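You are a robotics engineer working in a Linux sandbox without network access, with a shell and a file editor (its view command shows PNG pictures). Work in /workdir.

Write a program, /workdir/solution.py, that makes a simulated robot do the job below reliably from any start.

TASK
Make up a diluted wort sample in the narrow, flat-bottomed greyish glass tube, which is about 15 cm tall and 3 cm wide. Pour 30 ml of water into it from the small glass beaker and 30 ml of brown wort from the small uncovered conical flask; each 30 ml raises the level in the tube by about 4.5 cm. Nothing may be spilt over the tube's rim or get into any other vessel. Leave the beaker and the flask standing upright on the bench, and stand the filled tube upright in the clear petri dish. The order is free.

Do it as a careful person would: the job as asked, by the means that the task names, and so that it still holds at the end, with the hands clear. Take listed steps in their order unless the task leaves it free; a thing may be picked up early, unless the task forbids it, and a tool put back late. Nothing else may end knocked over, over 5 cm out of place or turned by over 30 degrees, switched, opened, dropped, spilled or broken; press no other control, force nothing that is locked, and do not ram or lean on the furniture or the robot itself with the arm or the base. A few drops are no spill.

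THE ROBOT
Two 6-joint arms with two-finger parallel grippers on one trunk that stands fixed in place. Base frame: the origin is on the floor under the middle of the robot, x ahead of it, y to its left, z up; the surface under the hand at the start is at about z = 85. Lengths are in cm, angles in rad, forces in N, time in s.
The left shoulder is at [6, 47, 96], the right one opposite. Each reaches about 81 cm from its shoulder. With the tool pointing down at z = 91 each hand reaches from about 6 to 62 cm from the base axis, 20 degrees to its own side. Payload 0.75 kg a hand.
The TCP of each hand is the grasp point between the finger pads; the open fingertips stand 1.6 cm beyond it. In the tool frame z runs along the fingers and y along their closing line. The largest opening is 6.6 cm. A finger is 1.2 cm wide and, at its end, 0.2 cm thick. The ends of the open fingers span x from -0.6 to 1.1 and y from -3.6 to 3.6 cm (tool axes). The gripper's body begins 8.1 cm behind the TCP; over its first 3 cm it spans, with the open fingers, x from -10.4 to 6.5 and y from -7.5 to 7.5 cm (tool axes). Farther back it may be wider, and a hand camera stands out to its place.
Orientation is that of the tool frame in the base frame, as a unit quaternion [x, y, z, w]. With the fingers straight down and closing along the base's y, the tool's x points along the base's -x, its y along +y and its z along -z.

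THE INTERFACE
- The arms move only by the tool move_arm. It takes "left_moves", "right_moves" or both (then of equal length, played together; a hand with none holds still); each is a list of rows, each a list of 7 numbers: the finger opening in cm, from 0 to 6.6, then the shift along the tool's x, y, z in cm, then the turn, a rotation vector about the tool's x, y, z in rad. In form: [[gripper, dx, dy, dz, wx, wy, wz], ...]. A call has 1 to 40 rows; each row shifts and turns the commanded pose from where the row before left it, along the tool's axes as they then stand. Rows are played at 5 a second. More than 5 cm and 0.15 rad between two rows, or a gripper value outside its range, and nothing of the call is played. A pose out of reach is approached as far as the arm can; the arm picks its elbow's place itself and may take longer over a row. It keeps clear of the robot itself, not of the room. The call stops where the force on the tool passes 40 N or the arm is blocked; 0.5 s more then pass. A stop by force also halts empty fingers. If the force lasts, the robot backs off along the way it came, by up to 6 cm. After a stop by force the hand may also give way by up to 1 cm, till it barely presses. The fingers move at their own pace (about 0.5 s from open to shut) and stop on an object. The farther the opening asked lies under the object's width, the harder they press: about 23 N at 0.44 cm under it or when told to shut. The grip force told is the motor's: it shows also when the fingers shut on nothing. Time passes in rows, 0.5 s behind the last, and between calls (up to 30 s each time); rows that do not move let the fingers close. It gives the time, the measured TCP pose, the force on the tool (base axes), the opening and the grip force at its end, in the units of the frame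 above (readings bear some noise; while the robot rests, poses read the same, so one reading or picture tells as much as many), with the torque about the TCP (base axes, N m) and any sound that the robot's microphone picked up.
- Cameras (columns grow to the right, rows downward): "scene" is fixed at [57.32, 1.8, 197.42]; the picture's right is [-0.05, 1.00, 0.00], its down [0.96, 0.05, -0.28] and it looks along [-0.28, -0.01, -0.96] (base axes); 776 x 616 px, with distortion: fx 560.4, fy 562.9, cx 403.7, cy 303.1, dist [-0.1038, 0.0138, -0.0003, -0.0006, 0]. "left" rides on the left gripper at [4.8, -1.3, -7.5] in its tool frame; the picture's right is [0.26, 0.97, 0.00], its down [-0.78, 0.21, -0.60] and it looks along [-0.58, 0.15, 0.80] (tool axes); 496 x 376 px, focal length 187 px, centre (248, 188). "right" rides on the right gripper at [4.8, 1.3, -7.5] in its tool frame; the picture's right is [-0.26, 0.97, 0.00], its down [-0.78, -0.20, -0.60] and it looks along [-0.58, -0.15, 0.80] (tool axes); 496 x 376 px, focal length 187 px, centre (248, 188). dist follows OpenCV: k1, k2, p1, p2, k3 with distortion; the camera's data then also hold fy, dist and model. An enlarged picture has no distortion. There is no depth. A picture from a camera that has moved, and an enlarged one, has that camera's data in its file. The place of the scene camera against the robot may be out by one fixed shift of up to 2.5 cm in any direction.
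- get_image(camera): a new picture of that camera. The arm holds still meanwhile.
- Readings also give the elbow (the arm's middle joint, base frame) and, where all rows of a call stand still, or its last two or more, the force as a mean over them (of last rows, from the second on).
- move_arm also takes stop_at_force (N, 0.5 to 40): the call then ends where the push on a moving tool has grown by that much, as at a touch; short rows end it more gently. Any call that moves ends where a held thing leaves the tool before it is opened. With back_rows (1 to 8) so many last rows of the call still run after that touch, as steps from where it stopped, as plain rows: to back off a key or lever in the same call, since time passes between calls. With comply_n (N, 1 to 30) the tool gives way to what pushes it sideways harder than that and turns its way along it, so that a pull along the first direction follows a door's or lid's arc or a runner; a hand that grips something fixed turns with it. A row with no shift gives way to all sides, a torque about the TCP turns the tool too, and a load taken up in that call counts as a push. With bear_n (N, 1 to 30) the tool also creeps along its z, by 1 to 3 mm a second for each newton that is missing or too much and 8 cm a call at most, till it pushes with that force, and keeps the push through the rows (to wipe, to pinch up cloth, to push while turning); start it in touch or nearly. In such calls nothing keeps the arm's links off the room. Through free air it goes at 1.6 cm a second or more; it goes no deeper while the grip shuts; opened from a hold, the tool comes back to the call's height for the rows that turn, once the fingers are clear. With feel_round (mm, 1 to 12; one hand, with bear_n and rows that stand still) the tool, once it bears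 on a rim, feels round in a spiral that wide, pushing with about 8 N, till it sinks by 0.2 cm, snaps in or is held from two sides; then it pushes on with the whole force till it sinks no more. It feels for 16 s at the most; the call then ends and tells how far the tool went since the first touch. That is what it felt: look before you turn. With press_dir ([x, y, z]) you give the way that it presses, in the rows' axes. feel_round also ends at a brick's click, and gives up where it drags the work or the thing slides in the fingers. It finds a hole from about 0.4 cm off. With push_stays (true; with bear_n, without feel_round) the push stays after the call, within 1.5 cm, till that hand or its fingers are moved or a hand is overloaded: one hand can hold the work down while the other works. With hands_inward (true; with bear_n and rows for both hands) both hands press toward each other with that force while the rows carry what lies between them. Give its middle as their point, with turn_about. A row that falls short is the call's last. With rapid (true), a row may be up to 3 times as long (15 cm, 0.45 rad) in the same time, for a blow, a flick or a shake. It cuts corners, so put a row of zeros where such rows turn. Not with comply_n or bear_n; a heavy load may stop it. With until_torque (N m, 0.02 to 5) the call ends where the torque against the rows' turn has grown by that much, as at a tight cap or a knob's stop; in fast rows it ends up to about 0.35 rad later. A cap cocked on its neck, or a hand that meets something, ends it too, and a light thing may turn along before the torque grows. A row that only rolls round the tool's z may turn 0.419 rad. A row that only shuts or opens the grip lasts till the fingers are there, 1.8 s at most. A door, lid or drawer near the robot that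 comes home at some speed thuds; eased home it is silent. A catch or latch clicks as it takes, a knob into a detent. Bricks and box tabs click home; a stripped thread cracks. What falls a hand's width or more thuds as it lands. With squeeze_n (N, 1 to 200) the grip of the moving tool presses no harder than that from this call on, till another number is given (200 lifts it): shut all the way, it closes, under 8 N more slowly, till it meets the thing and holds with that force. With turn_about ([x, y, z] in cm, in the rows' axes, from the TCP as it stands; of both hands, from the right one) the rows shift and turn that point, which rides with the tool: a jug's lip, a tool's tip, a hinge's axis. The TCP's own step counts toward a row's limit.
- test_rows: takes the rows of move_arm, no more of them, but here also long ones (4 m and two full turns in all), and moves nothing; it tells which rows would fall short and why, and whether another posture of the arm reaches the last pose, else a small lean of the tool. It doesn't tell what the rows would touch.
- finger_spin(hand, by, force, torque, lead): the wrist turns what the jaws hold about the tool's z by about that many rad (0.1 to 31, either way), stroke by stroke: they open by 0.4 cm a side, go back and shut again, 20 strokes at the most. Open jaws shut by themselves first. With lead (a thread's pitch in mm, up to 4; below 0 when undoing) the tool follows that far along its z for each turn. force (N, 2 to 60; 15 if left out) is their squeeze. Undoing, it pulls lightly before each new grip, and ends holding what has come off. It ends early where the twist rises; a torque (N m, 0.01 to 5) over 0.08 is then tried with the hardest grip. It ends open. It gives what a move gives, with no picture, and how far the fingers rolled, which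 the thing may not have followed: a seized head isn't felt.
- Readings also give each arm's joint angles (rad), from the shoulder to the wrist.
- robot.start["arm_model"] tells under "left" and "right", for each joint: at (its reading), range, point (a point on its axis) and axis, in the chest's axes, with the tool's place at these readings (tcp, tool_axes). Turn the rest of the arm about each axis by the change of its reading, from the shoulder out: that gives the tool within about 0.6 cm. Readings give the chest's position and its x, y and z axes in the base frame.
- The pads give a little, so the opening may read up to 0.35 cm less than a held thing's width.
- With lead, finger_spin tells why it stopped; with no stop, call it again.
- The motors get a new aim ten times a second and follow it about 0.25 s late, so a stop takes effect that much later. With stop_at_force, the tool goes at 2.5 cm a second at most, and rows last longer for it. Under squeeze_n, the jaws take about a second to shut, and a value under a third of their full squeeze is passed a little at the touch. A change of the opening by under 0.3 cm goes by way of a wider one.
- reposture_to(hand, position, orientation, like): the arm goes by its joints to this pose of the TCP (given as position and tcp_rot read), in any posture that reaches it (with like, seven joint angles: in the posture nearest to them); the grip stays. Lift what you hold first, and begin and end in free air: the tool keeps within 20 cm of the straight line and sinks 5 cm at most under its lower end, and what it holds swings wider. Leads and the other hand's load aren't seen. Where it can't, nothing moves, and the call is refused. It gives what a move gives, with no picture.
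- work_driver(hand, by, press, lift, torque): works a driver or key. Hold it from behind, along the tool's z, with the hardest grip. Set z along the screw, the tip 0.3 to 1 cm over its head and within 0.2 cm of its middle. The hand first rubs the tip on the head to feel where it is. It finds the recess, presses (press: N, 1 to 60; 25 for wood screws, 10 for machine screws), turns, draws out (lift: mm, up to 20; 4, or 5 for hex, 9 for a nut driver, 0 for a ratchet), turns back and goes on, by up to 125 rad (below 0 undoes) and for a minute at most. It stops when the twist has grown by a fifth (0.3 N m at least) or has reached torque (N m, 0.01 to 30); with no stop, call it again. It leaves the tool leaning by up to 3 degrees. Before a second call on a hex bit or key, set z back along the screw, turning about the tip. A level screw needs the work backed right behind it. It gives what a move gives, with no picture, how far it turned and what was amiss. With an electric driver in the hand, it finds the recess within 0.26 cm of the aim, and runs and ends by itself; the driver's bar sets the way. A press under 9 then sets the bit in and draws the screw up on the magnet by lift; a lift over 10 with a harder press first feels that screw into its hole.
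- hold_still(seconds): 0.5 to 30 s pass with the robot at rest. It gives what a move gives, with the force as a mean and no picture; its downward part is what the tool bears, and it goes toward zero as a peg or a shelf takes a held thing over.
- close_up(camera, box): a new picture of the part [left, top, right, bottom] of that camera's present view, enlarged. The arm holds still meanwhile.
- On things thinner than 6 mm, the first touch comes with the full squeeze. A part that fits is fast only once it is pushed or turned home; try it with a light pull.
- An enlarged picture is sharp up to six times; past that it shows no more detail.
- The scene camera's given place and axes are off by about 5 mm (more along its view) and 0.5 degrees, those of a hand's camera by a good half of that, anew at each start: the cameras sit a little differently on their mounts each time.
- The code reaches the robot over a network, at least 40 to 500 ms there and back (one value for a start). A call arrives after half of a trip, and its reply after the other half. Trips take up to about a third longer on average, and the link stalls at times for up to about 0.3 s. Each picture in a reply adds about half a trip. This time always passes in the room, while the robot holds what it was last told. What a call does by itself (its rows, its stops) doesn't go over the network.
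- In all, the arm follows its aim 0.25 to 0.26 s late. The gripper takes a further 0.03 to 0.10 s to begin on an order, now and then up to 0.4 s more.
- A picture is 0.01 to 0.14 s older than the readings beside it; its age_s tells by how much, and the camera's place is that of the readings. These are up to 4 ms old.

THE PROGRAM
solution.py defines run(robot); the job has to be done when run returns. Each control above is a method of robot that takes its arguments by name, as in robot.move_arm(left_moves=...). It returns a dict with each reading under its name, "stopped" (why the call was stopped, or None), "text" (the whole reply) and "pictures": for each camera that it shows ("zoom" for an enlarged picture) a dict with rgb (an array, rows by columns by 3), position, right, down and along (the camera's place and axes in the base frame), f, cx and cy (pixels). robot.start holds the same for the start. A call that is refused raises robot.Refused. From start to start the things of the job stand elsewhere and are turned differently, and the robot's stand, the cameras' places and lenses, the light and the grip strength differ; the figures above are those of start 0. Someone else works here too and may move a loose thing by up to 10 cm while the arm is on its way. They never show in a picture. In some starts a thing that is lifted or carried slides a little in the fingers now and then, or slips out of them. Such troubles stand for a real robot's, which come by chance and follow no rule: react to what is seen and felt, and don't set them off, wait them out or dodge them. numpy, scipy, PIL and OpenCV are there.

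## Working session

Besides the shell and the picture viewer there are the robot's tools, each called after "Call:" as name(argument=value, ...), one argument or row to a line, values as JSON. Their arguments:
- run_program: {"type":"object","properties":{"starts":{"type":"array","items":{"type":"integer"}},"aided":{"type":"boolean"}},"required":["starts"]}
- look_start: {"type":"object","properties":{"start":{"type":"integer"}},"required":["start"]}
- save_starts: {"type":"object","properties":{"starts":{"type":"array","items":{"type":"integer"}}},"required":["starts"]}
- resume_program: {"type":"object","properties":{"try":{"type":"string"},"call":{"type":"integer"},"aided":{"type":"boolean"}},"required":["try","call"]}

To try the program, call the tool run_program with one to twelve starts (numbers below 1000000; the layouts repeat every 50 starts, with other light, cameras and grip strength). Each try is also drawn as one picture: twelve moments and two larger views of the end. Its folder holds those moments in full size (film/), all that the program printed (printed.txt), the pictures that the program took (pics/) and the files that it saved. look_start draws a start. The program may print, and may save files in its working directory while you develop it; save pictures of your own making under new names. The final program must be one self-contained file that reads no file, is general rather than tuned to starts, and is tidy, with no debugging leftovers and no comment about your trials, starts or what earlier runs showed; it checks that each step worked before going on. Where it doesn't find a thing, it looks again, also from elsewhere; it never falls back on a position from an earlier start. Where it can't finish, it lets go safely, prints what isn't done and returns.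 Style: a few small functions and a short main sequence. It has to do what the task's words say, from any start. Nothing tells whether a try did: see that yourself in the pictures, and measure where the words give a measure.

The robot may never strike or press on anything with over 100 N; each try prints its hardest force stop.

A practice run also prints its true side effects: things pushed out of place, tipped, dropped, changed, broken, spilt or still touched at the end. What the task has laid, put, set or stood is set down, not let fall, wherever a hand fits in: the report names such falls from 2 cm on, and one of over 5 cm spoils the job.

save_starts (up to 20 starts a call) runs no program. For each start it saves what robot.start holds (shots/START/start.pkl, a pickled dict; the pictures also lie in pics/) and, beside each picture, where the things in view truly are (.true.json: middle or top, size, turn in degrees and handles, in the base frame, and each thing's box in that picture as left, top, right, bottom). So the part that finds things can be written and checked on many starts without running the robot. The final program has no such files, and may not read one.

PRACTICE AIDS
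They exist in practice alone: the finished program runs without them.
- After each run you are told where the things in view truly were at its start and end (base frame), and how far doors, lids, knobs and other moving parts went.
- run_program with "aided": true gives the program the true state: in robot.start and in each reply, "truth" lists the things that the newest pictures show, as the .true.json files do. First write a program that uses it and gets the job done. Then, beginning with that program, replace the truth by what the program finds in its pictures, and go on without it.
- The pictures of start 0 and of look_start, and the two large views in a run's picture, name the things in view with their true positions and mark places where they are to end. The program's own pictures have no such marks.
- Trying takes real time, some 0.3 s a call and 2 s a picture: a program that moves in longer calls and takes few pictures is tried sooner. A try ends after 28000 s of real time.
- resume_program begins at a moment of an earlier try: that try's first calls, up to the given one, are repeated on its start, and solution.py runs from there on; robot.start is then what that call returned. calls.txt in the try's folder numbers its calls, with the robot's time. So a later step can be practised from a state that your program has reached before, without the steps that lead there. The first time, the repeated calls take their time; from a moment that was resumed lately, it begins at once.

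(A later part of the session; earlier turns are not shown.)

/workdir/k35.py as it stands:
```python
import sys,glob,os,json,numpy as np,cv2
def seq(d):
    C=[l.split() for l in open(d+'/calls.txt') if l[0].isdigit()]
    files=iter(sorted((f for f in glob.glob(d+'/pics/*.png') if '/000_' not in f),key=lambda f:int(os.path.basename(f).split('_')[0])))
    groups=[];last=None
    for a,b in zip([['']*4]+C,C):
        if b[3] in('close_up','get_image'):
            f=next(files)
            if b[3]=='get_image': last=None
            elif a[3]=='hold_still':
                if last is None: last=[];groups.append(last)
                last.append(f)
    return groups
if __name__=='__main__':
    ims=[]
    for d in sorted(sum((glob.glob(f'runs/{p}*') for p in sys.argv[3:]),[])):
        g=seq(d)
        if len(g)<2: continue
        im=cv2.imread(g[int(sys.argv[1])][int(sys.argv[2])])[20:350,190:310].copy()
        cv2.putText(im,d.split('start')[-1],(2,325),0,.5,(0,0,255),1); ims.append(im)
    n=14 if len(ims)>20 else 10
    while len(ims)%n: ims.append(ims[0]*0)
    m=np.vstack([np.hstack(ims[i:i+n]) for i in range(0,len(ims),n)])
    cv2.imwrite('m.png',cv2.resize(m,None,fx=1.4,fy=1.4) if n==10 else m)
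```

Call:
run_program(
  starts=[8142,8147,8100,8104,8108,8111,8116,8120,8127,8132],
)

```text
start 8142: the program ran to its end; ended at 651 s after 364 calls; force stops 0; side effects: none; picture: runs/051_start8142/film.png
truly, at the start (base frame, cm): small beaker middle [34.6, 2.6, 89.8], turned -51.0 degrees; comparison tube middle [49.5, 10.4, 92.5], turned 178.0 degrees; culture bench top [55.0, -35.0, 85.0], turned -180.0 degrees; small wort flask middle [40.2, 25.2, 92.1], turned 171.0 degrees; petri dish middle [46.9, -17.1, 85.7], turned -105.0 degrees; paper cover middle [47.2, 48.0, 101.0], turned -177.0 degrees; paper cover middle [35.5, 64.6, 101.3], turned -177.0 degrees; paper cover middle [47.1, 59.5, 100.9], turned -155.0 degrees; paper cover middle [39.3, 37.3, 89.3], turned 180.0 degrees; large wort flask middle [47.2, 48.0, 93.8], turned -177.0 degrees; thin glass rod middle [56.9, -60.8, 109.2], turned 180.0 degrees; large wort flask middle [35.5, 64.6, 93.8], turned -177.0 degrees; large water flask middle [47.1, 59.5, 93.8], turned -155.0 degrees; indicator flask middle [56.4, -61.0, 104.5], turned 180.0 degrees; hot plate dial middle [44.4, -68.5, 93.1], turned to 0.0 degrees (shut 0.0, open 270.0); bath lid middle [64.8, 52.1, 104.4], turned -160.0 degrees
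truly, at the end (base frame, cm): small beaker middle [35.4, 9.5, 89.8], turned 73.0 degrees; comparison tube middle [47.0, -17.3, 92.9], turned 174.0 degrees; culture bench top [55.0, -35.0, 85.0], turned -180.0 degrees; small wort flask middle [40.2, 25.3, 92.1], turned 169.0 degrees; petri dish middle [46.9, -17.1, 85.7], turned -105.0 degrees; paper cover middle [39.3, 37.3, 89.3], turned 180.0 degrees; paper cover middle [47.2, 48.0, 101.0], turned -177.0 degrees
truly, parts that move: hot plate dial turns from 0 (shut) to 270 (open) degrees: 0 at the start, 0 to 0 on the way, 0 at the end; bath temperature dial turns from 0 (shut) to 300 (open) degrees: 0 at the start, 0 to 0 on the way, 0 at the end; bath power button slides from 0 (shut) to 2 (open) mm: -0 at the start, -0 to -0 on the way, -0 at the end; second bench drawer slides from 0 (shut) to 360 (open) mm: 30 at the start, 30 to 30 on the way, 30 at the end
Done: the tube stands in the dish, filled to 9.5 cm.

start 8147: the program ran to its end; ended at 595 s after 347 calls; force stops 0; side effects: none; picture: runs/051_start8147/film.png
truly, at the start (base frame, cm): small beaker middle [31.3, -6.3, 89.8], turned 175.0 degrees; comparison tube middle [51.1, 12.3, 92.5], turned 76.0 degrees; culture bench top [55.0, -35.0, 85.0], turned 180.0 degrees; small wort flask middle [42.2, 18.5, 92.1], turned 103.0 degrees; petri dish middle [58.8, -21.6, 85.7], turned -113.0 degrees; paper cover middle [47.2, 48.0, 101.0], turned -177.0 degrees; paper cover middle [35.5, 64.6, 101.3], turned -177.0 degrees; paper cover middle [47.1, 59.5, 100.9], turned -156.0 degrees; paper cover middle [39.3, 37.3, 89.3], turned 180.0 degrees; large wort flask middle [47.2, 48.0, 93.8], turned -177.0 degrees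; large wort flask middle [35.5, 64.6, 93.8], turned -177.0 degrees; large water flask middle [47.1, 59.5, 93.8], turned -156.0 degrees; paper cover middle [47.4, 72.5, 100.9], turned -157.0 degrees; bath lid middle [64.8, 52.1, 104.4], turned -160.0 degrees; bath ring middle [64.8, 52.1, 103.2], turned 180.0 degrees; bath lid middle [64.8, 34.5, 104.4], turned -126.0 degrees
truly, at the end (base frame, cm): small beaker middle [32.4, -6.0, 89.8], turned 177.0 degrees; comparison tube middle [59.2, -21.4, 92.9], turned -22.0 degrees; culture bench top [55.0, -35.0, 85.0], turned 180.0 degrees; small wort flask middle [42.4, 18.4, 92.1], turned 103.0 degrees; petri dish middle [58.8, -21.6, 85.7], turned -113.0 degrees; paper cover middle [39.3, 37.3, 89.3], turned 180.0 degrees; paper cover middle [47.2, 48.0, 101.0], turned -177.0 degrees
truly, parts that move: bath temperature dial turns from 0 (shut) to 300 (open) degrees: 0 at the start, 0 to 0 on the way, 0 at the end; bath power button slides from 0 (shut) to 2 (open) mm: -0 at the start, -0 to -0 on the way, -0 at the end; second bench drawer slides from 0 (shut) to 360 (open) mm: 30 at the start, 30 to 30 on the way, 30 at the end
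Done: the tube stands in the dish, filled to 9.5 cm.

start 8100: the program ran to its end; ended at 574 s after 329 calls; force stops 0; side effects: none; picture: runs/051_start8100/film.png
truly, at the start (base frame, cm): small beaker middle [35.2, 1.8, 89.8], turned 123.0 degrees; comparison tube middle [34.9, 12.5, 92.5], turned -115.0 degrees; culture bench top [55.0, -30.0, 85.0], turned -180.0 degrees; small wort flask middle [40.4, 22.5, 92.1], turned 70.0 degrees; petri dish middle [55.5, -13.8, 85.7], turned -137.0 degrees; paper cover middle [47.2, 53.0, 101.0], turned -177.0 degrees; paper cover middle [35.5, 69.6, 101.3], turned -177.0 degrees; paper cover middle [39.3, 42.3, 89.3], turned 180.0 degrees; paper cover middle [47.1, 64.5, 100.9], turned -155.0 degrees; thin glass rod middle [56.9, -55.8, 109.2], turned 180.0 degrees; large wort flask middle [47.2, 53.0, 93.8], turned -177.0 degrees; indicator flask middle [56.4, -56.0, 104.5], turned 180.0 degrees; large wort flask middle [35.5, 69.6, 93.8], turned -177.0 degrees; large water flask middle [47.1, 64.5, 93.8], turned -155.0 degrees; bath lid middle [64.8, 39.5, 104.4], turned -126.0 degrees; bath ring middle [64.8, 39.5, 103.2], turned -180.0 degrees
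truly, at the end (base frame, cm): small beaker middle [35.8, 2.0, 89.8], turned 136.0 degrees; comparison tube middle [55.6, -13.6, 92.9], turned -111.0 degrees; culture bench top [55.0, -30.0, 85.0], turned -180.0 degrees; small wort flask middle [40.9, 22.3, 92.1], turned 69.0 degrees; petri dish middle [55.5, -13.8, 85.7], turned -137.0 degrees; paper cover middle [39.3, 42.3, 89.3], turned 180.0 degrees
truly, parts that move: bath temperature dial turns from 0 (shut) to 300 (open) degrees: 0 at the start, 0 to 0 on the way, 0 at the end; bath power button slides from 0 (shut) to 2 (open) mm: -0 at the start, -0 to -0 on the way, -0 at the end; second bench drawer slides from 0 (shut) to 360 (open) mm: 30 at the start, 30 to 30 on the way, 30 at the end
Done: the tube stands in the dish, filled to 9.3 cm.

start 8104: the program ran to its end; ended at 673 s after 371 calls; force stops 0; side effects: none; picture: runs/051_start8104/film.png
truly, at the start (base frame, cm): small beaker middle [46.3, -6.4, 89.8], turned 60.0 degrees; comparison tube middle [39.2, 6.6, 92.5], turned 19.0 degrees; culture bench top [55.0, -35.0, 85.0], turned 180.0 degrees; small wort flask middle [41.5, 18.7, 92.1], turned 167.0 degrees; petri dish middle [58.9, -11.4, 85.7], turned 19.0 degrees; paper cover middle [47.2, 48.0, 101.0], turned -177.0 degrees; paper cover middle [35.5, 64.6, 101.3], turned -177.0 degrees; paper cover middle [47.1, 59.5, 100.9], turned -156.0 degrees; paper cover middle [39.3, 37.3, 89.3], turned 180.0 degrees; large wort flask middle [47.2, 48.0, 93.8], turned -177.0 degrees; large wort flask middle [35.5, 64.6, 93.8], turned -177.0 degrees; large water flask middle [47.1, 59.5, 93.8], turned -156.0 degrees; paper cover middle [47.4, 72.5,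 100.9], turned -157.0 degrees; bath lid middle [64.8, 52.1, 104.4], turned -160.0 degrees; bath ring middle [64.8, 52.1, 103.2], turned 180.0 degrees; bath lid middle [64.8, 34.5, 104.4], turned -126.0 degrees
truly, at the end (base frame, cm): small beaker middle [42.5, -28.1, 89.8], turned 118.0 degrees; comparison tube middle [59.1, -10.7, 92.9], turned 5.0 degrees; culture bench top [55.0, -35.0, 85.0], turned 180.0 degrees; small wort flask middle [41.7, 18.7, 92.1], turned 171.0 degrees; petri dish middle [58.9, -11.4, 85.7], turned 19.0 degrees; paper cover middle [39.3, 37.3, 89.3], turned 180.0 degrees; paper cover middle [47.2, 48.0, 101.0], turned -177.0 degrees
truly, parts that move: bath temperature dial turns from 0 (shut) to 300 (open) degrees: 0 at the start, 0 to 0 on the way, 0 at the end; bath power button slides from 0 (shut) to 2 (open) mm: -0 at the start, -0 to -0 on the way, -0 at the end; second bench drawer slides from 0 (shut) to 360 (open) mm: 30 at the start, 30 to 30 on the way, 30 at the end; hot plate dial turns from 0 (shut) to 270 (open) degrees: 0 at the start, 0 to 0 on the way, 0 at the end
Done: the tube stands in the dish, filled to 9.4 cm.

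start 8108: the program ran to its end; ended at 622 s after 371 calls; force stops 0; side effects: small wort flask was let fall 5 cm into its place; picture: runs/051_start8108/film.png
truly, at the start (base frame, cm): small beaker middle [40.0, -11.8, 89.8], turned -41.0 degrees; comparison tube middle [44.9, 10.5, 92.5], turned 17.0 degrees; culture bench top [60.0, -30.0, 85.0], turned 180.0 degrees; small wort flask middle [48.0, 26.1, 92.1], turned 82.0 degrees; petri dish middle [55.8, -2.0, 85.7], turned 84.0 degrees; paper cover middle [52.2, 53.0, 101.0], turned -177.0 degrees; paper cover middle [40.5, 69.6, 101.3], turned -177.0 degrees; paper cover middle [44.3, 42.3, 89.3], turned 180.0 degrees; paper cover middle [52.1, 64.5, 100.9], turned -156.0 degrees; large wort flask middle [52.2, 53.0, 93.8], turned -177.0 degrees; large wort flask middle [40.5, 69.6, 93.8], turned -177.0 degrees; large water flask middle [52.1, 64.5, 93.8], turned -156.0 degrees; paper cover middle [52.4, 77.5, 100.9], turned -157.0 degrees; bath lid middle [69.8, 39.5, 104.4], turned -126.0 degrees; bath ring middle [69.8, 39.5, 103.2], turned 180.0 degrees; bath lid middle [69.8, 57.1, 104.4], turned -160.0 degrees
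truly, at the end (base frame, cm): small beaker middle [40.7, -11.3, 89.8], turned -42.0 degrees; comparison tube middle [55.5, -2.7, 92.9], turned 14.0 degrees; culture bench top [60.0, -30.0, 85.0], turned 180.0 degrees; small wort flask middle [48.2, 24.1, 92.1], turned 73.0 degrees; petri dish middle [55.8, -2.0, 85.7], turned 84.0 degrees; paper cover middle [44.3, 42.3, 89.3], turned 180.0 degrees
truly, parts that move: bath temperature dial turns from 0 (shut) to 300 (open) degrees: 0 at the start, 0 to 0 on the way, 0 at the end; bath power button slides from 0 (shut) to 2 (open) mm: -0 at the start, -0 to -0 on the way, -0 at the end; hot plate dial turns from 0 (shut) to 270 (open) degrees: 0 at the start, 0 to 0 on the way, 0 at the end; third bench drawer slides from 0 (shut) to 360 (open) mm: 0 at the start, 0 to 0 on the way, 0 at the end; second bench drawer slides from 0 (shut) to 360 (open) mm: 30 at the start, 30 to 30 on the way, 30 at the end
Mishap: stopped in row 11 (left hand): the held thing left the tool; the commanded pose is now the measured one
Done: the tube stands in the dish, filled to 9.6 cm.

start 8111: the program ran to its end; ended at 721 s after 388 calls; force stops 0; side effects: none; picture: runs/051_start8111/film.png
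truly, at the start (base frame, cm): small beaker middle [40.2, -4.2, 89.8], turned -92.0 degrees; comparison tube middle [44.1, 11.6, 92.5], turned 87.0 degrees; culture bench top [60.0, -30.0, 85.0], turned -180.0 degrees; small wort flask middle [44.7, 29.4, 92.1], turned -145.0 degrees; petri dish middle [70.3, -13.6, 85.7], turned 128.0 degrees; paper cover middle [52.2, 53.0, 101.0], turned -177.0 degrees; paper cover middle [40.5, 69.6, 101.3], turned -177.0 degrees; paper cover middle [44.3, 42.3, 89.3], turned 180.0 degrees; paper cover middle [52.1, 64.5, 100.9], turned -155.0 degrees; thin glass rod middle [61.9, -55.8, 109.2], turned 180.0 degrees; large wort flask middle [52.2, 53.0, 93.8], turned -177.0 degrees; hot plate dial middle [49.4, -63.5, 93.1], turned to 0.0 degrees (shut 0.0, open 270.0); large wort flask middle [40.5, 69.6, 93.8], turned -177.0 degrees; indicator flask middle [61.4, -56.0, 104.5], turned 180.0 degrees; large water flask middle [52.1, 64.5, 93.8], turned -155.0 degrees; paper cover middle [52.4, 77.5, 100.9], turned -157.0 degrees
truly, at the end (base frame, cm): small beaker middle [47.3, -24.4, 89.8], turned -76.0 degrees; comparison tube middle [70.4, -13.4, 92.9], turned 68.0 degrees; culture bench top [60.0, -30.0, 85.0], turned -180.0 degrees; small wort flask middle [44.9, 29.4, 92.1], turned -147.0 degrees; petri dish middle [70.3, -13.6, 85.7], turned 128.0 degrees; paper cover middle [44.3, 42.3, 89.3], turned 180.0 degrees
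truly, parts that move: hot plate dial turns from 0 (shut) to 270 (open) degrees: 0 at the start, 0 to 0 on the way, 0 at the end; bath temperature dial turns from 0 (shut) to 300 (open) degrees: 0 at the start, 0 to 0 on the way, 0 at the end; bath power button slides from 0 (shut) to 2 (open) mm: -0 at the start, -0 to -0 on the way, -0 at the end; third bench drawer slides from 0 (shut) to 360 (open) mm: 0 at the start, 0 to 0 on the way, 0 at the end; second bench drawer slides from 0 (shut) to 360 (open) mm: 30 at the start, 30 to 30 on the way, 30 at the end
Done: the tube stands in the dish, filled to 9.7 cm.

start 8116: the program ran to its end; ended at 612 s after 330 calls; force stops 0; side effects: none; picture: runs/051_start8116/film.png
truly, at the start (base frame, cm): small beaker middle [36.0, 29.8, 89.8], turned 118.0 degrees; comparison tube middle [38.4, 57.1, 92.5], turned -105.0 degrees; culture bench top [50.0, 5.0, 85.0], turned -180.0 degrees; small wort flask middle [32.5, 66.4, 92.1], turned -133.0 degrees; petri dish middle [62.9, 37.4, 85.7], turned 65.0 degrees; hot plate dial middle [39.4, -28.5, 93.1], turned to 0.0 degrees (shut 0.0, open 270.0); thin glass rod middle [51.9, -20.8, 109.2], turned 180.0 degrees; indicator flask middle [51.4, -21.0, 104.5], turned 180.0 degrees; methods file cover middle [56.7, -66.0, 94.8], turned to -0.0 degrees (shut 0.0, open 180.0); count sheet middle [57.5, -65.5, 94.9], its own corners [[41.1, -57.7, 94.9], [44.7, -78.4, 94.9], [73.9, -73.3, 94.9], [70.3, -52.6, 94.8]], 100% lying open; methods file middle [56.7, -66.0, 93.1], turned 178.0 degrees; cell counts file cover middle [57.1, -66.0, 91.5], turned to -0.0 degrees (shut 0.0, open 180.0); bath power button middle [50.4, 51.7, 95.2],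 slid to -0.0 (shut 0.0, open 0.2); hot plate middle [51.7, -22.5, 90.0], turned 180.0 degrees; cell counts file middle [57.1, -66.0, 89.8], turned -178.0 degrees; brew log file cover middle [57.5, -66.0, 88.2], turned to -0.0 degrees (shut 0.0, open 180.0)
truly, at the end (base frame, cm): small beaker middle [36.1, 29.6, 89.8], turned 109.0 degrees; comparison tube middle [63.1, 37.7, 92.9], turned -112.0 degrees; culture bench top [50.0, 5.0, 85.0], turned -180.0 degrees; small wort flask middle [31.9, 66.4, 92.1], turned -134.0 degrees; petri dish middle [62.9, 37.4, 85.7], turned 65.0 degrees; hot plate dial middle [39.4, -28.5, 93.1], turned to 0.0 degrees (shut 0.0, open 270.0); thin glass rod middle [51.9, -20.8, 109.2], turned 180.0 degrees; indicator flask middle [51.4, -21.0, 104.5], turned 180.0 degrees
truly, parts that move: hot plate dial turns from 0 (shut) to 270 (open) degrees: 0 at the start, 0 to 0 on the way, 0 at the end; methods file cover turns from 0 (shut) to 180 (open) degrees: -0 at the start, -0 to -0 on the way, -0 at the end; cell counts file cover turns from 0 (shut) to 180 (open) degrees: -0 at the start, -0 to -0 on the way, -0 at the end; bath power button slides from 0 (shut) to 2 (open) mm: -0 at the start, -0 to -0 on the way, -0 at the end; brew log file cover turns from 0 (shut) to 180 (open) degrees: -0 at the start, -0 to -0 on the way, -0 at the end; bath temperature dial turns from 0 (shut) to 300 (open) degrees: 0 at the start, 0 to 0 on the way, 0 at the end; second bench drawer slides from 0 (shut) to 360 (open) mm: 30 at the start, 30 to 30 on the way, 30 at the end
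Done: the tube stands in the dish, filled to 8.8 cm.

start 8120: the program ran to its end; ended at 655 s after 336 calls; force stops 0; side effects: none; picture: runs/051_start8120/film.png
truly, at the start (base frame, cm): small beaker middle [36.8, -2.6, 89.8], turned 175.0 degrees; comparison tube middle [36.4, 13.9, 92.5], turned 51.0 degrees; culture bench top [55.0, -30.0, 85.0], turned -180.0 degrees; small wort flask middle [41.3, 27.7, 92.1], turned 124.0 degrees; petri dish middle [61.3, -7.2, 85.7], turned -99.0 degrees; paper cover middle [47.2, 53.0, 101.0], turned -177.0 degrees; paper cover middle [35.5, 69.6, 101.3], turned -177.0 degrees; paper cover middle [39.3, 42.3, 89.3], turned 180.0 degrees; paper cover middle [47.1, 64.5, 100.9], turned -155.0 degrees; thin glass rod middle [56.9, -55.8, 109.2], turned 180.0 degrees; large wort flask middle [47.2, 53.0, 93.8], turned -177.0 degrees; indicator flask middle [56.4, -56.0, 104.5], turned 180.0 degrees; hot plate dial middle [44.4, -63.5, 93.1], turned to 0.0 degrees (shut 0.0, open 270.0); large wort flask middle [35.5, 69.6, 93.8], turned -177.0 degrees; large water flask middle [47.1, 64.5, 93.8], turned -155.0 degrees; bath lid middle [64.8, 39.5, 104.4], turned -126.0 degrees
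truly, at the end (base frame, cm): small beaker middle [36.5, -2.4, 89.8], turned 169.0 degrees; comparison tube middle [61.7, -7.1, 92.9], turned 81.0 degrees; culture bench top [55.0, -30.0, 85.0], turned -180.0 degrees; small wort flask middle [41.4, 27.7, 92.1], turned 114.0 degrees; petri dish middle [61.3, -7.2, 85.7], turned -99.0 degrees; paper cover middle [39.3, 42.3, 89.3], turned 180.0 degrees
truly, parts that move: hot plate dial turns from 0 (shut) to 270 (open) degrees: 0 at the start, 0 to 0 on the way, 0 at the end; bath temperature dial turns from 0 (shut) to 300 (open) degrees: 0 at the start, 0 to 0 on the way, 0 at the end; bath power button slides from 0 (shut) to 2 (open) mm: -0 at the start, -0 to -0 on the way, -0 at the end; second bench drawer slides from 0 (shut) to 360 (open) mm: 30 at the start, 30 to 30 on the way, 30 at the end; third bench drawer slides from 0 (shut) to 360 (open) mm: 0 at the start, 0 to 0 on the way, 0 at the end
Done: the tube stands in the dish, filled to 9.5 cm.

start 8127: the program ran to its end; ended at 627 s after 374 calls; force stops 0; side effects: none; picture: runs/051_start8127/film.png
truly, at the start (base frame, cm): small beaker middle [47.3, -0.8, 89.8], turned 105.0 degrees; comparison tube middle [45.8, 12.5, 92.5], turned 68.0 degrees; culture bench top [60.0, -35.0, 85.0], turned 180.0 degrees; small wort flask middle [41.8, 22.3, 92.1], turned 180.0 degrees; petri dish middle [60.6, -14.4, 85.7], turned 122.0 degrees; paper cover middle [40.5, 64.6, 101.3], turned -177.0 degrees; paper cover middle [52.2, 48.0, 101.0], turned -177.0 degrees; paper cover middle [52.1, 59.5, 100.9], turned -156.0 degrees; paper cover middle [44.3, 37.3, 89.3], turned 180.0 degrees; large wort flask middle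 [40.5, 64.6, 93.8], turned -177.0 degrees; large wort flask middle [52.2, 48.0, 93.8], turned -177.0 degrees; large water flask middle [52.1, 59.5, 93.8], turned -156.0 degrees; paper cover middle [52.4, 72.5, 100.9], turned -157.0 degrees; bath lid middle [69.8, 52.1, 104.4], turned -160.0 degrees; bath ring middle [69.8, 52.1, 103.2], turned 180.0 degrees; large water flask middle [52.4, 72.5, 93.8], turned -157.0 degrees
truly, at the end (base frame, cm): small beaker middle [46.9, -28.4, 89.8], turned -62.0 degrees; comparison tube middle [60.9, -14.1, 92.9], turned 14.0 degrees; culture bench top [60.0, -35.0, 85.0], turned 180.0 degrees; small wort flask middle [41.8, 22.4, 92.1], turned 180.0 degrees; petri dish middle [60.6, -14.4, 85.7], turned 122.0 degrees; paper cover middle [44.3, 37.3, 89.3], turned 180.0 degrees
truly, parts that move: bath temperature dial turns from 0 (shut) to 300 (open) degrees: 0 at the start, 0 to 0 on the way, 0 at the end; bath power button slides from 0 (shut) to 2 (open) mm: -0 at the start, -0 to -0 on the way, -0 at the end; third bench drawer slides from 0 (shut) to 360 (open) mm: 0 at the start, 0 to 0 on the way, 0 at the end; second bench drawer slides from 0 (shut) to 360 (open) mm: 30 at the start, 30 to 30 on the way, 30 at the end; hot plate dial turns from 0 (shut) to 270 (open) degrees: 0 at the start, 0 to 0 on the way, 0 at the end
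Done: the tube stands in the dish, filled to 9.6 cm.

start 8132: the program ran to its end; ended at 595 s after 332 calls; force stops 0; side effects: none; picture: runs/051_start8132/film.png
truly, at the start (base frame, cm): small beaker middle [42.4, -10.1, 89.8], turned 105.0 degrees; comparison tube middle [44.8, 15.6, 92.5], turned 164.0 degrees; culture bench top [55.0, -30.0, 85.0], turned -180.0 degrees; small wort flask middle [48.0, 34.3, 92.1], turned 89.0 degrees; petri dish middle [61.7, 5.1, 85.7], turned 106.0 degrees; paper cover middle [47.2, 53.0, 101.0], turned -177.0 degrees; paper cover middle [35.5, 69.6, 101.3], turned -177.0 degrees; paper cover middle [39.3, 42.3, 89.3], turned 180.0 degrees; paper cover middle [47.1, 64.5, 100.9], turned -155.0 degrees; thin glass rod middle [56.9, -55.8, 109.2], turned 180.0 degrees; large wort flask middle [47.2, 53.0, 93.8], turned -177.0 degrees; indicator flask middle [56.4, -56.0, 104.5], turned 180.0 degrees; hot plate dial middle [44.4, -63.5, 93.1], turned to 0.0 degrees (shut 0.0, open 270.0); large wort flask middle [35.5, 69.6, 93.8], turned -177.0 degrees; large water flask middle [47.1, 64.5, 93.8], turned -155.0 degrees; bath lid middle [64.8, 39.5, 104.4], turned -126.0 degrees
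truly, at the end (base frame, cm): small beaker middle [43.0, -9.8, 89.8], turned 104.0 degrees; comparison tube middle [62.2, 4.3, 92.9], turned -174.0 degrees; culture bench top [55.0, -30.0, 85.0], turned -180.0 degrees; small wort flask middle [48.0, 34.3, 92.1], turned 89.0 degrees; petri dish middle [61.7, 5.1, 85.7], turned 106.0 degrees; paper cover middle [39.3, 42.3, 89.3], turned 180.0 degrees
truly, parts that move: hot plate dial turns from 0 (shut) to 270 (open) degrees: 0 at the start, 0 to 0 on the way, 0 at the end; bath temperature dial turns from 0 (shut) to 300 (open) degrees: 0 at the start, 0 to 0 on the way, 0 at the end; bath power button slides from 0 (shut) to 2 (open) mm: -0 at the start, -0 to -0 on the way, -0 at the end; second bench drawer slides from 0 (shut) to 360 (open) mm: 30 at the start, 30 to 30 on the way, 30 at the end
Done: the tube stands in the dish, filled to 9.5 cm.
```

```bash
cd /workdir && wc -l solution.py && python3 -m py_compile solution.py && grep -nE "open\(|imwrite|pickle|\.save\(|truth" solution.py; ls -d runs/051*; python3 k35.py 1 -1 051; for d in runs/051*; do echo == $d; cat $d/printed.txt | tail -8; done
```

```text
1258 solution.py
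runs/051_start8100
runs/051_start8104
runs/051_start8108
runs/051_start8111
runs/051_start8116
runs/051_start8120
runs/051_start8127
runs/051_start8132
runs/051_start8142
runs/051_start8147
== runs/051_start8100
Done: the tube stands in the dish, filled to 9.3 cm.
== runs/051_start8104
Done: the tube stands in the dish, filled to 9.4 cm.
== runs/051_start8108
Mishap: stopped in row 11 (left hand): the held thing left the tool; the commanded pose is now the measured one
Done: the tube stands in the dish, filled to 9.6 cm.
== runs/051_start8111
Done: the tube stands in the dish, filled to 9.7 cm.
== runs/051_start8116
Done: the tube stands in the dish, filled to 8.8 cm.
== runs/051_start8120
Done: the tube stands in the dish, filled to 9.5 cm.
== runs/051_start8127
Done: the tube stands in the dish, filled to 9.6 cm.
== runs/051_start8132
Done: the tube stands in the dish, filled to 9.5 cm.
== runs/051_start8142
Done: the tube stands in the dish, filled to 9.5 cm.
== runs/051_start8147
Done: the tube stands in the dish, filled to 9.5 cm.
```

View /workdir/m.png

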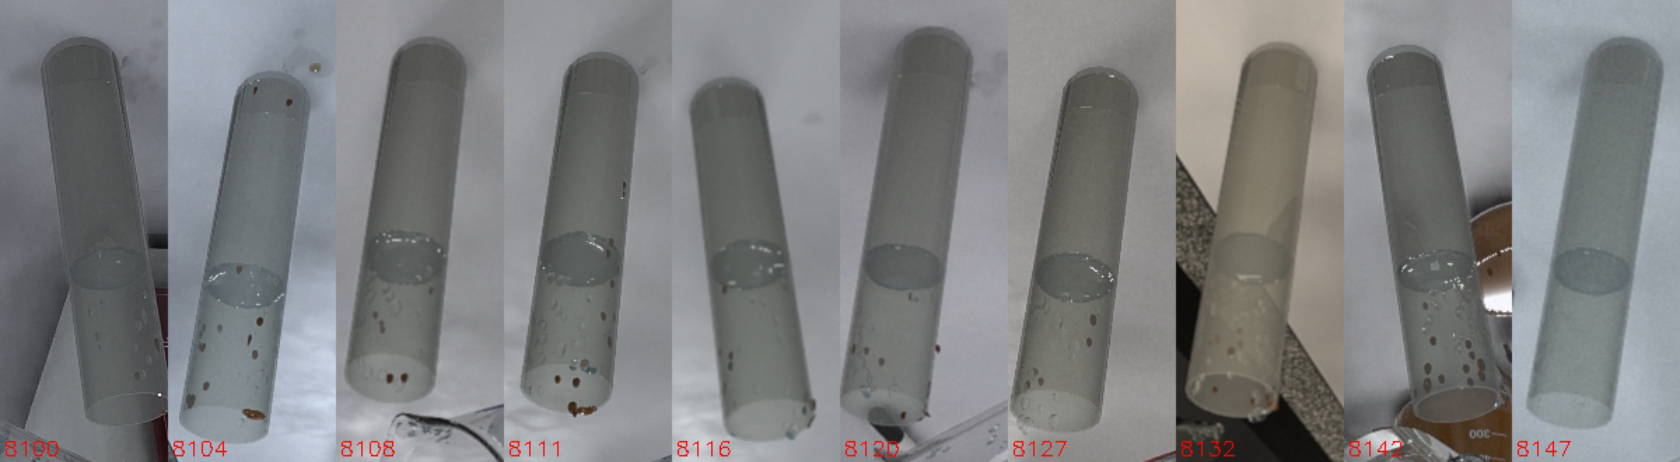

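View /workdir/runs/051_start8108/film.png

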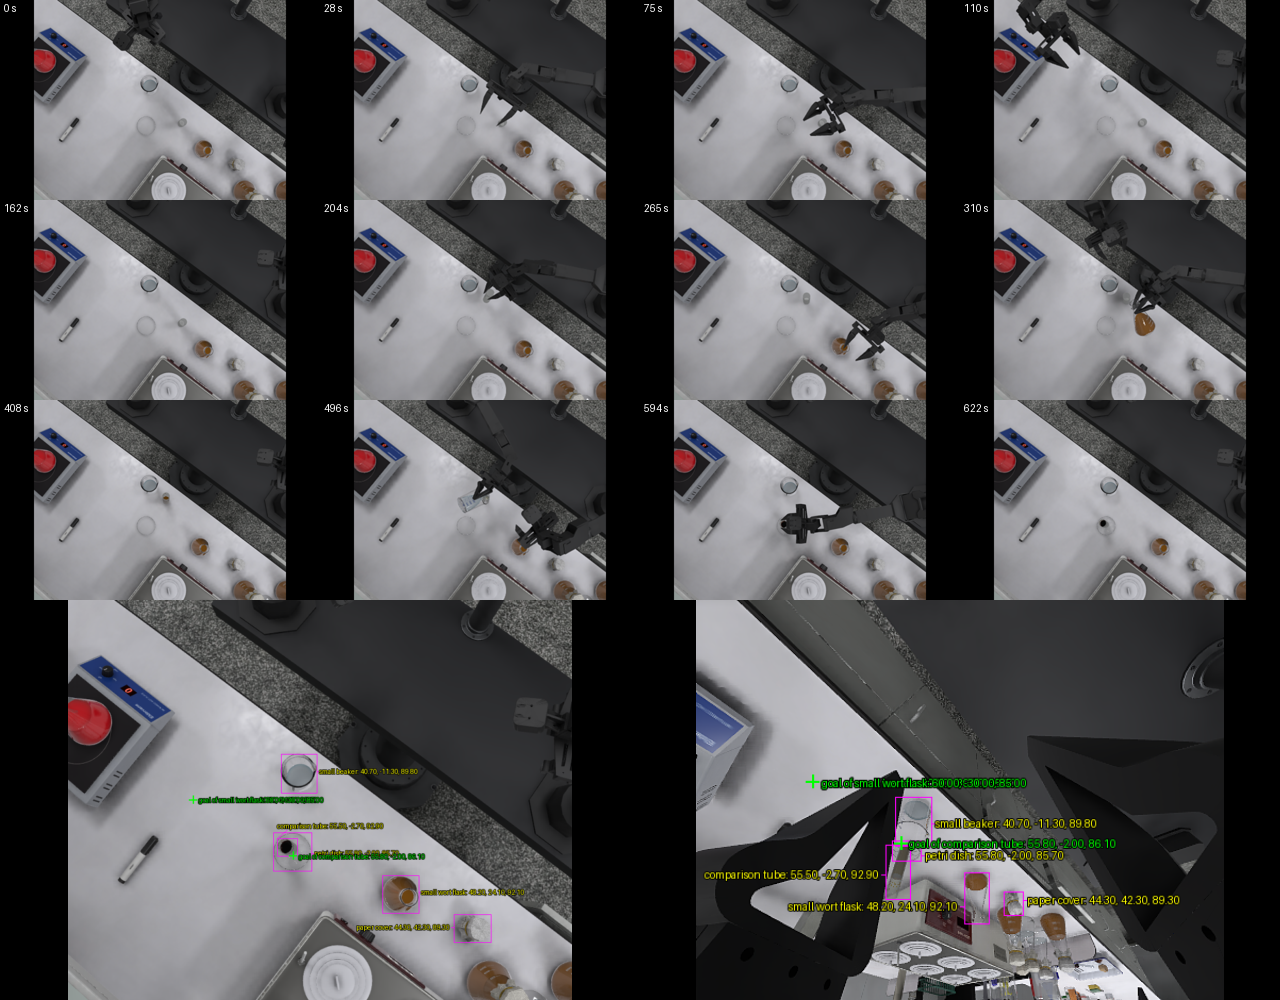

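```bash
cd /workdir && ls runs/051_start8108; cat k35.py; grep -n "#" solution.py | head -150
```

```text
calls.txt
film
film.png
pics
printed.txt
solution.py
import sys,glob,os,json,numpy as np,cv2
def seq(d):
    C=[l.split() for l in open(d+'/calls.txt') if l[0].isdigit()]
    files=iter(sorted((f for f in glob.glob(d+'/pics/*.png') if '/000_' not in f),key=lambda f:int(os.path.basename(f).split('_')[0])))
    groups=[];last=None
    for a,b in zip([['']*4]+C,C):
        if b[3] in('close_up','get_image'):
            f=next(files)
            if b[3]=='get_image': last=None
            elif a[3]=='hold_still':
                if last is None: last=[];groups.append(last)
                last.append(f)
    return groups
if __name__=='__main__':
    ims=[]
    for d in sorted(sum((glob.glob(f'runs/{p}*') for p in sys.argv[3:]),[])):
        g=seq(d)
        if len(g)<2: continue
        im=cv2.imread(g[int(sys.argv[1])][int(sys.argv[2])])[20:350,190:310].copy()
        cv2.putText(im,d.split('start')[-1],(2,325),0,.5,(0,0,255),1); ims.append(im)
    n=14 if len(ims)>20 else 10
    while len(ims)%n: ims.append(ims[0]*0)
    m=np.vstack([np.hstack(ims[i:i+n]) for i in range(0,len(ims),n)])
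    cv2.imwrite('m.png',cv2.resize(m,None,fx=1.4,fy=1.4) if n==10 else m)
22:BULK_TOP = BENCH + 21           # bulky unknown things on the bench are taken to reach this high,
23:CLUTTER_TOP = BENCH + 9         # and small ones this high
24:LIFTS = (5.5, 17.0)             # a vessel is carried low, but if need be over the other glassware
25:PORTION = 4.5                   # 30 ml raise the level in the tube by this much
26:TUBE_FLOOR = 0.3                # thickness of its glass bottom
27:FLOW_LAG = 3.0                  # seconds by which the level follows the tilt
28:AFTERFLOW = 0.55                # how far the level goes on rising once a trickle is ended
29:THROW = 0.5                     # how far a stream moves on between lip and mouth
30:SCALE = np.arange(-1, 14, 0.05)                             # heights at which the tube's wall is read
33:STRETCHED = 0.9                 # with the elbow bent less, the joints' friction can read as a large force
35:FRICTION = radians([0.12, 0.95, 0.42, 0.3, 0.22, 0.25])     # each joint trails its command by this much
39:HAND = np.array([[x, s * y, z, r] for x, y, z, r in (                     # balls: x, y, z, radius
55:    profile: tuple              # (radius, height) from foot to rim
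56:    rings: tuple                # the circles that show from above
57:    grip_at: tuple = (0, 0)     # (radius, height) of the grasp point
58:    grip_width: tuple = (0, 0)  # range of the opening when it is held
59:    pitch: tuple = (0, 0)       # range of the fingers' slope
60:    reach: float = 0            # how far from its shoulder an arm handles it with ease
61:    lip: float = 0              # radius of the point that it pours over
62:    onset: float = 0            # tilt at which it is expected to begin to pour
63:    fall: float = 0             # height of its lip over the tube's mouth while it pours
64:    gain: float = 0             # rise of the level in the tube per rad of further tilt
65:    shortfall: float = 0        # a pour that is short by more than this is worth topping up
68:    doubted: np.ndarray = None  # a place where it could not be seen with the hand over it
82:# ---------------------------------------------------------------- geometry
164:# ---------------------------------------------------------------- pictures
401:# ---------------------------------------------------------------- arms
410:        self.lead = -SAG                # how far the command is set off to make up for load
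411:        self.sense = np.zeros(6)        # which way each joint last moved
505:        usable = ahead.min(1) >= min(10, ahead[0].min())            # the wrist stays off the shoulder's axis
543:# ---------------------------------------------------------------- the bench
552:        self.wide = {}                  # each camera's last whole picture
554:        self.carrier = None             # the hand that is at work on a vessel
555:        self.level = TUBE_FLOOR         # of the liquid in the tube
556:        self.wort = None                # its level when the first water went in
557:        self.may_top_up = True          # the flask is fetched once more if the wort is seen to have settled
558:        self.posts = []                 # from where the pour at hand has been watched
694:# ---------------------------------------------------------------- calibration
749:# ---------------------------------------------------------------- planning
806:        if place is not None and glass.spout is not None:       # a spout that points at the arm is hard to pour from
912:# ---------------------------------------------------------------- handling
920:        self.watch_from = None          # for a pour, the pose of the other hand
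1037:        self.may_sink = 3.5             # since the level was last read, foam may have settled
1103:# ---------------------------------------------------------------- the job
```

```bash
cd /workdir && cmp solution.py runs/051_start8108/solution.py && echo same && python3 k35.py 0 -1 051 && cp m.png m_wort_051.png
```

```text
same
```

View /workdir/m_wort_051.png

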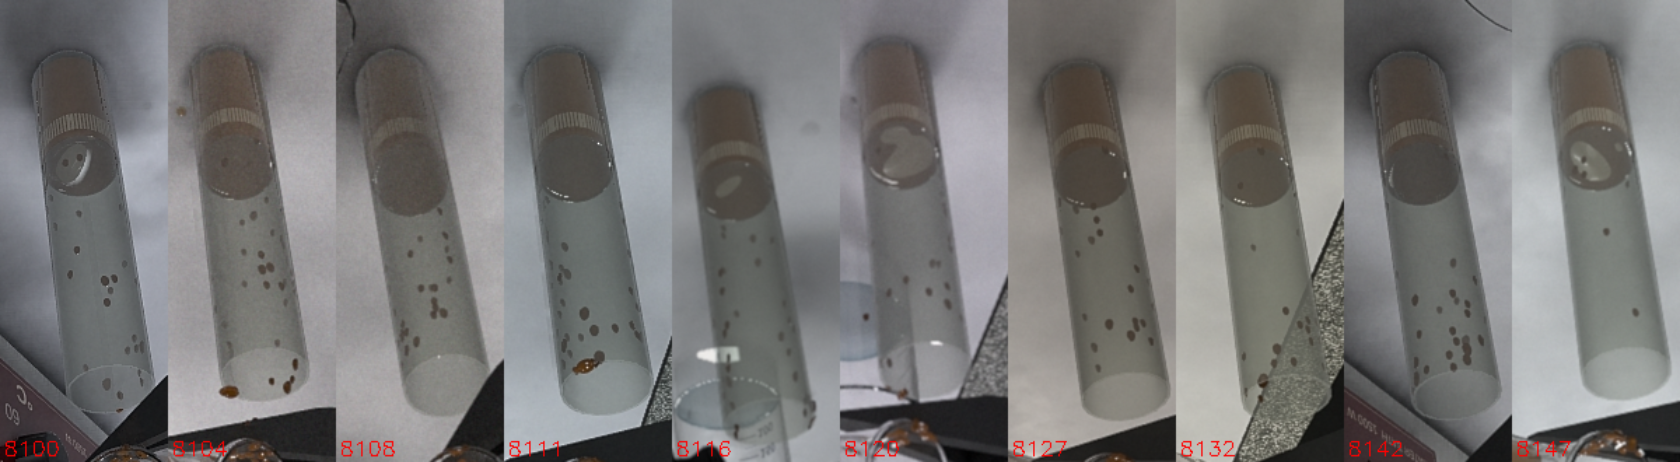

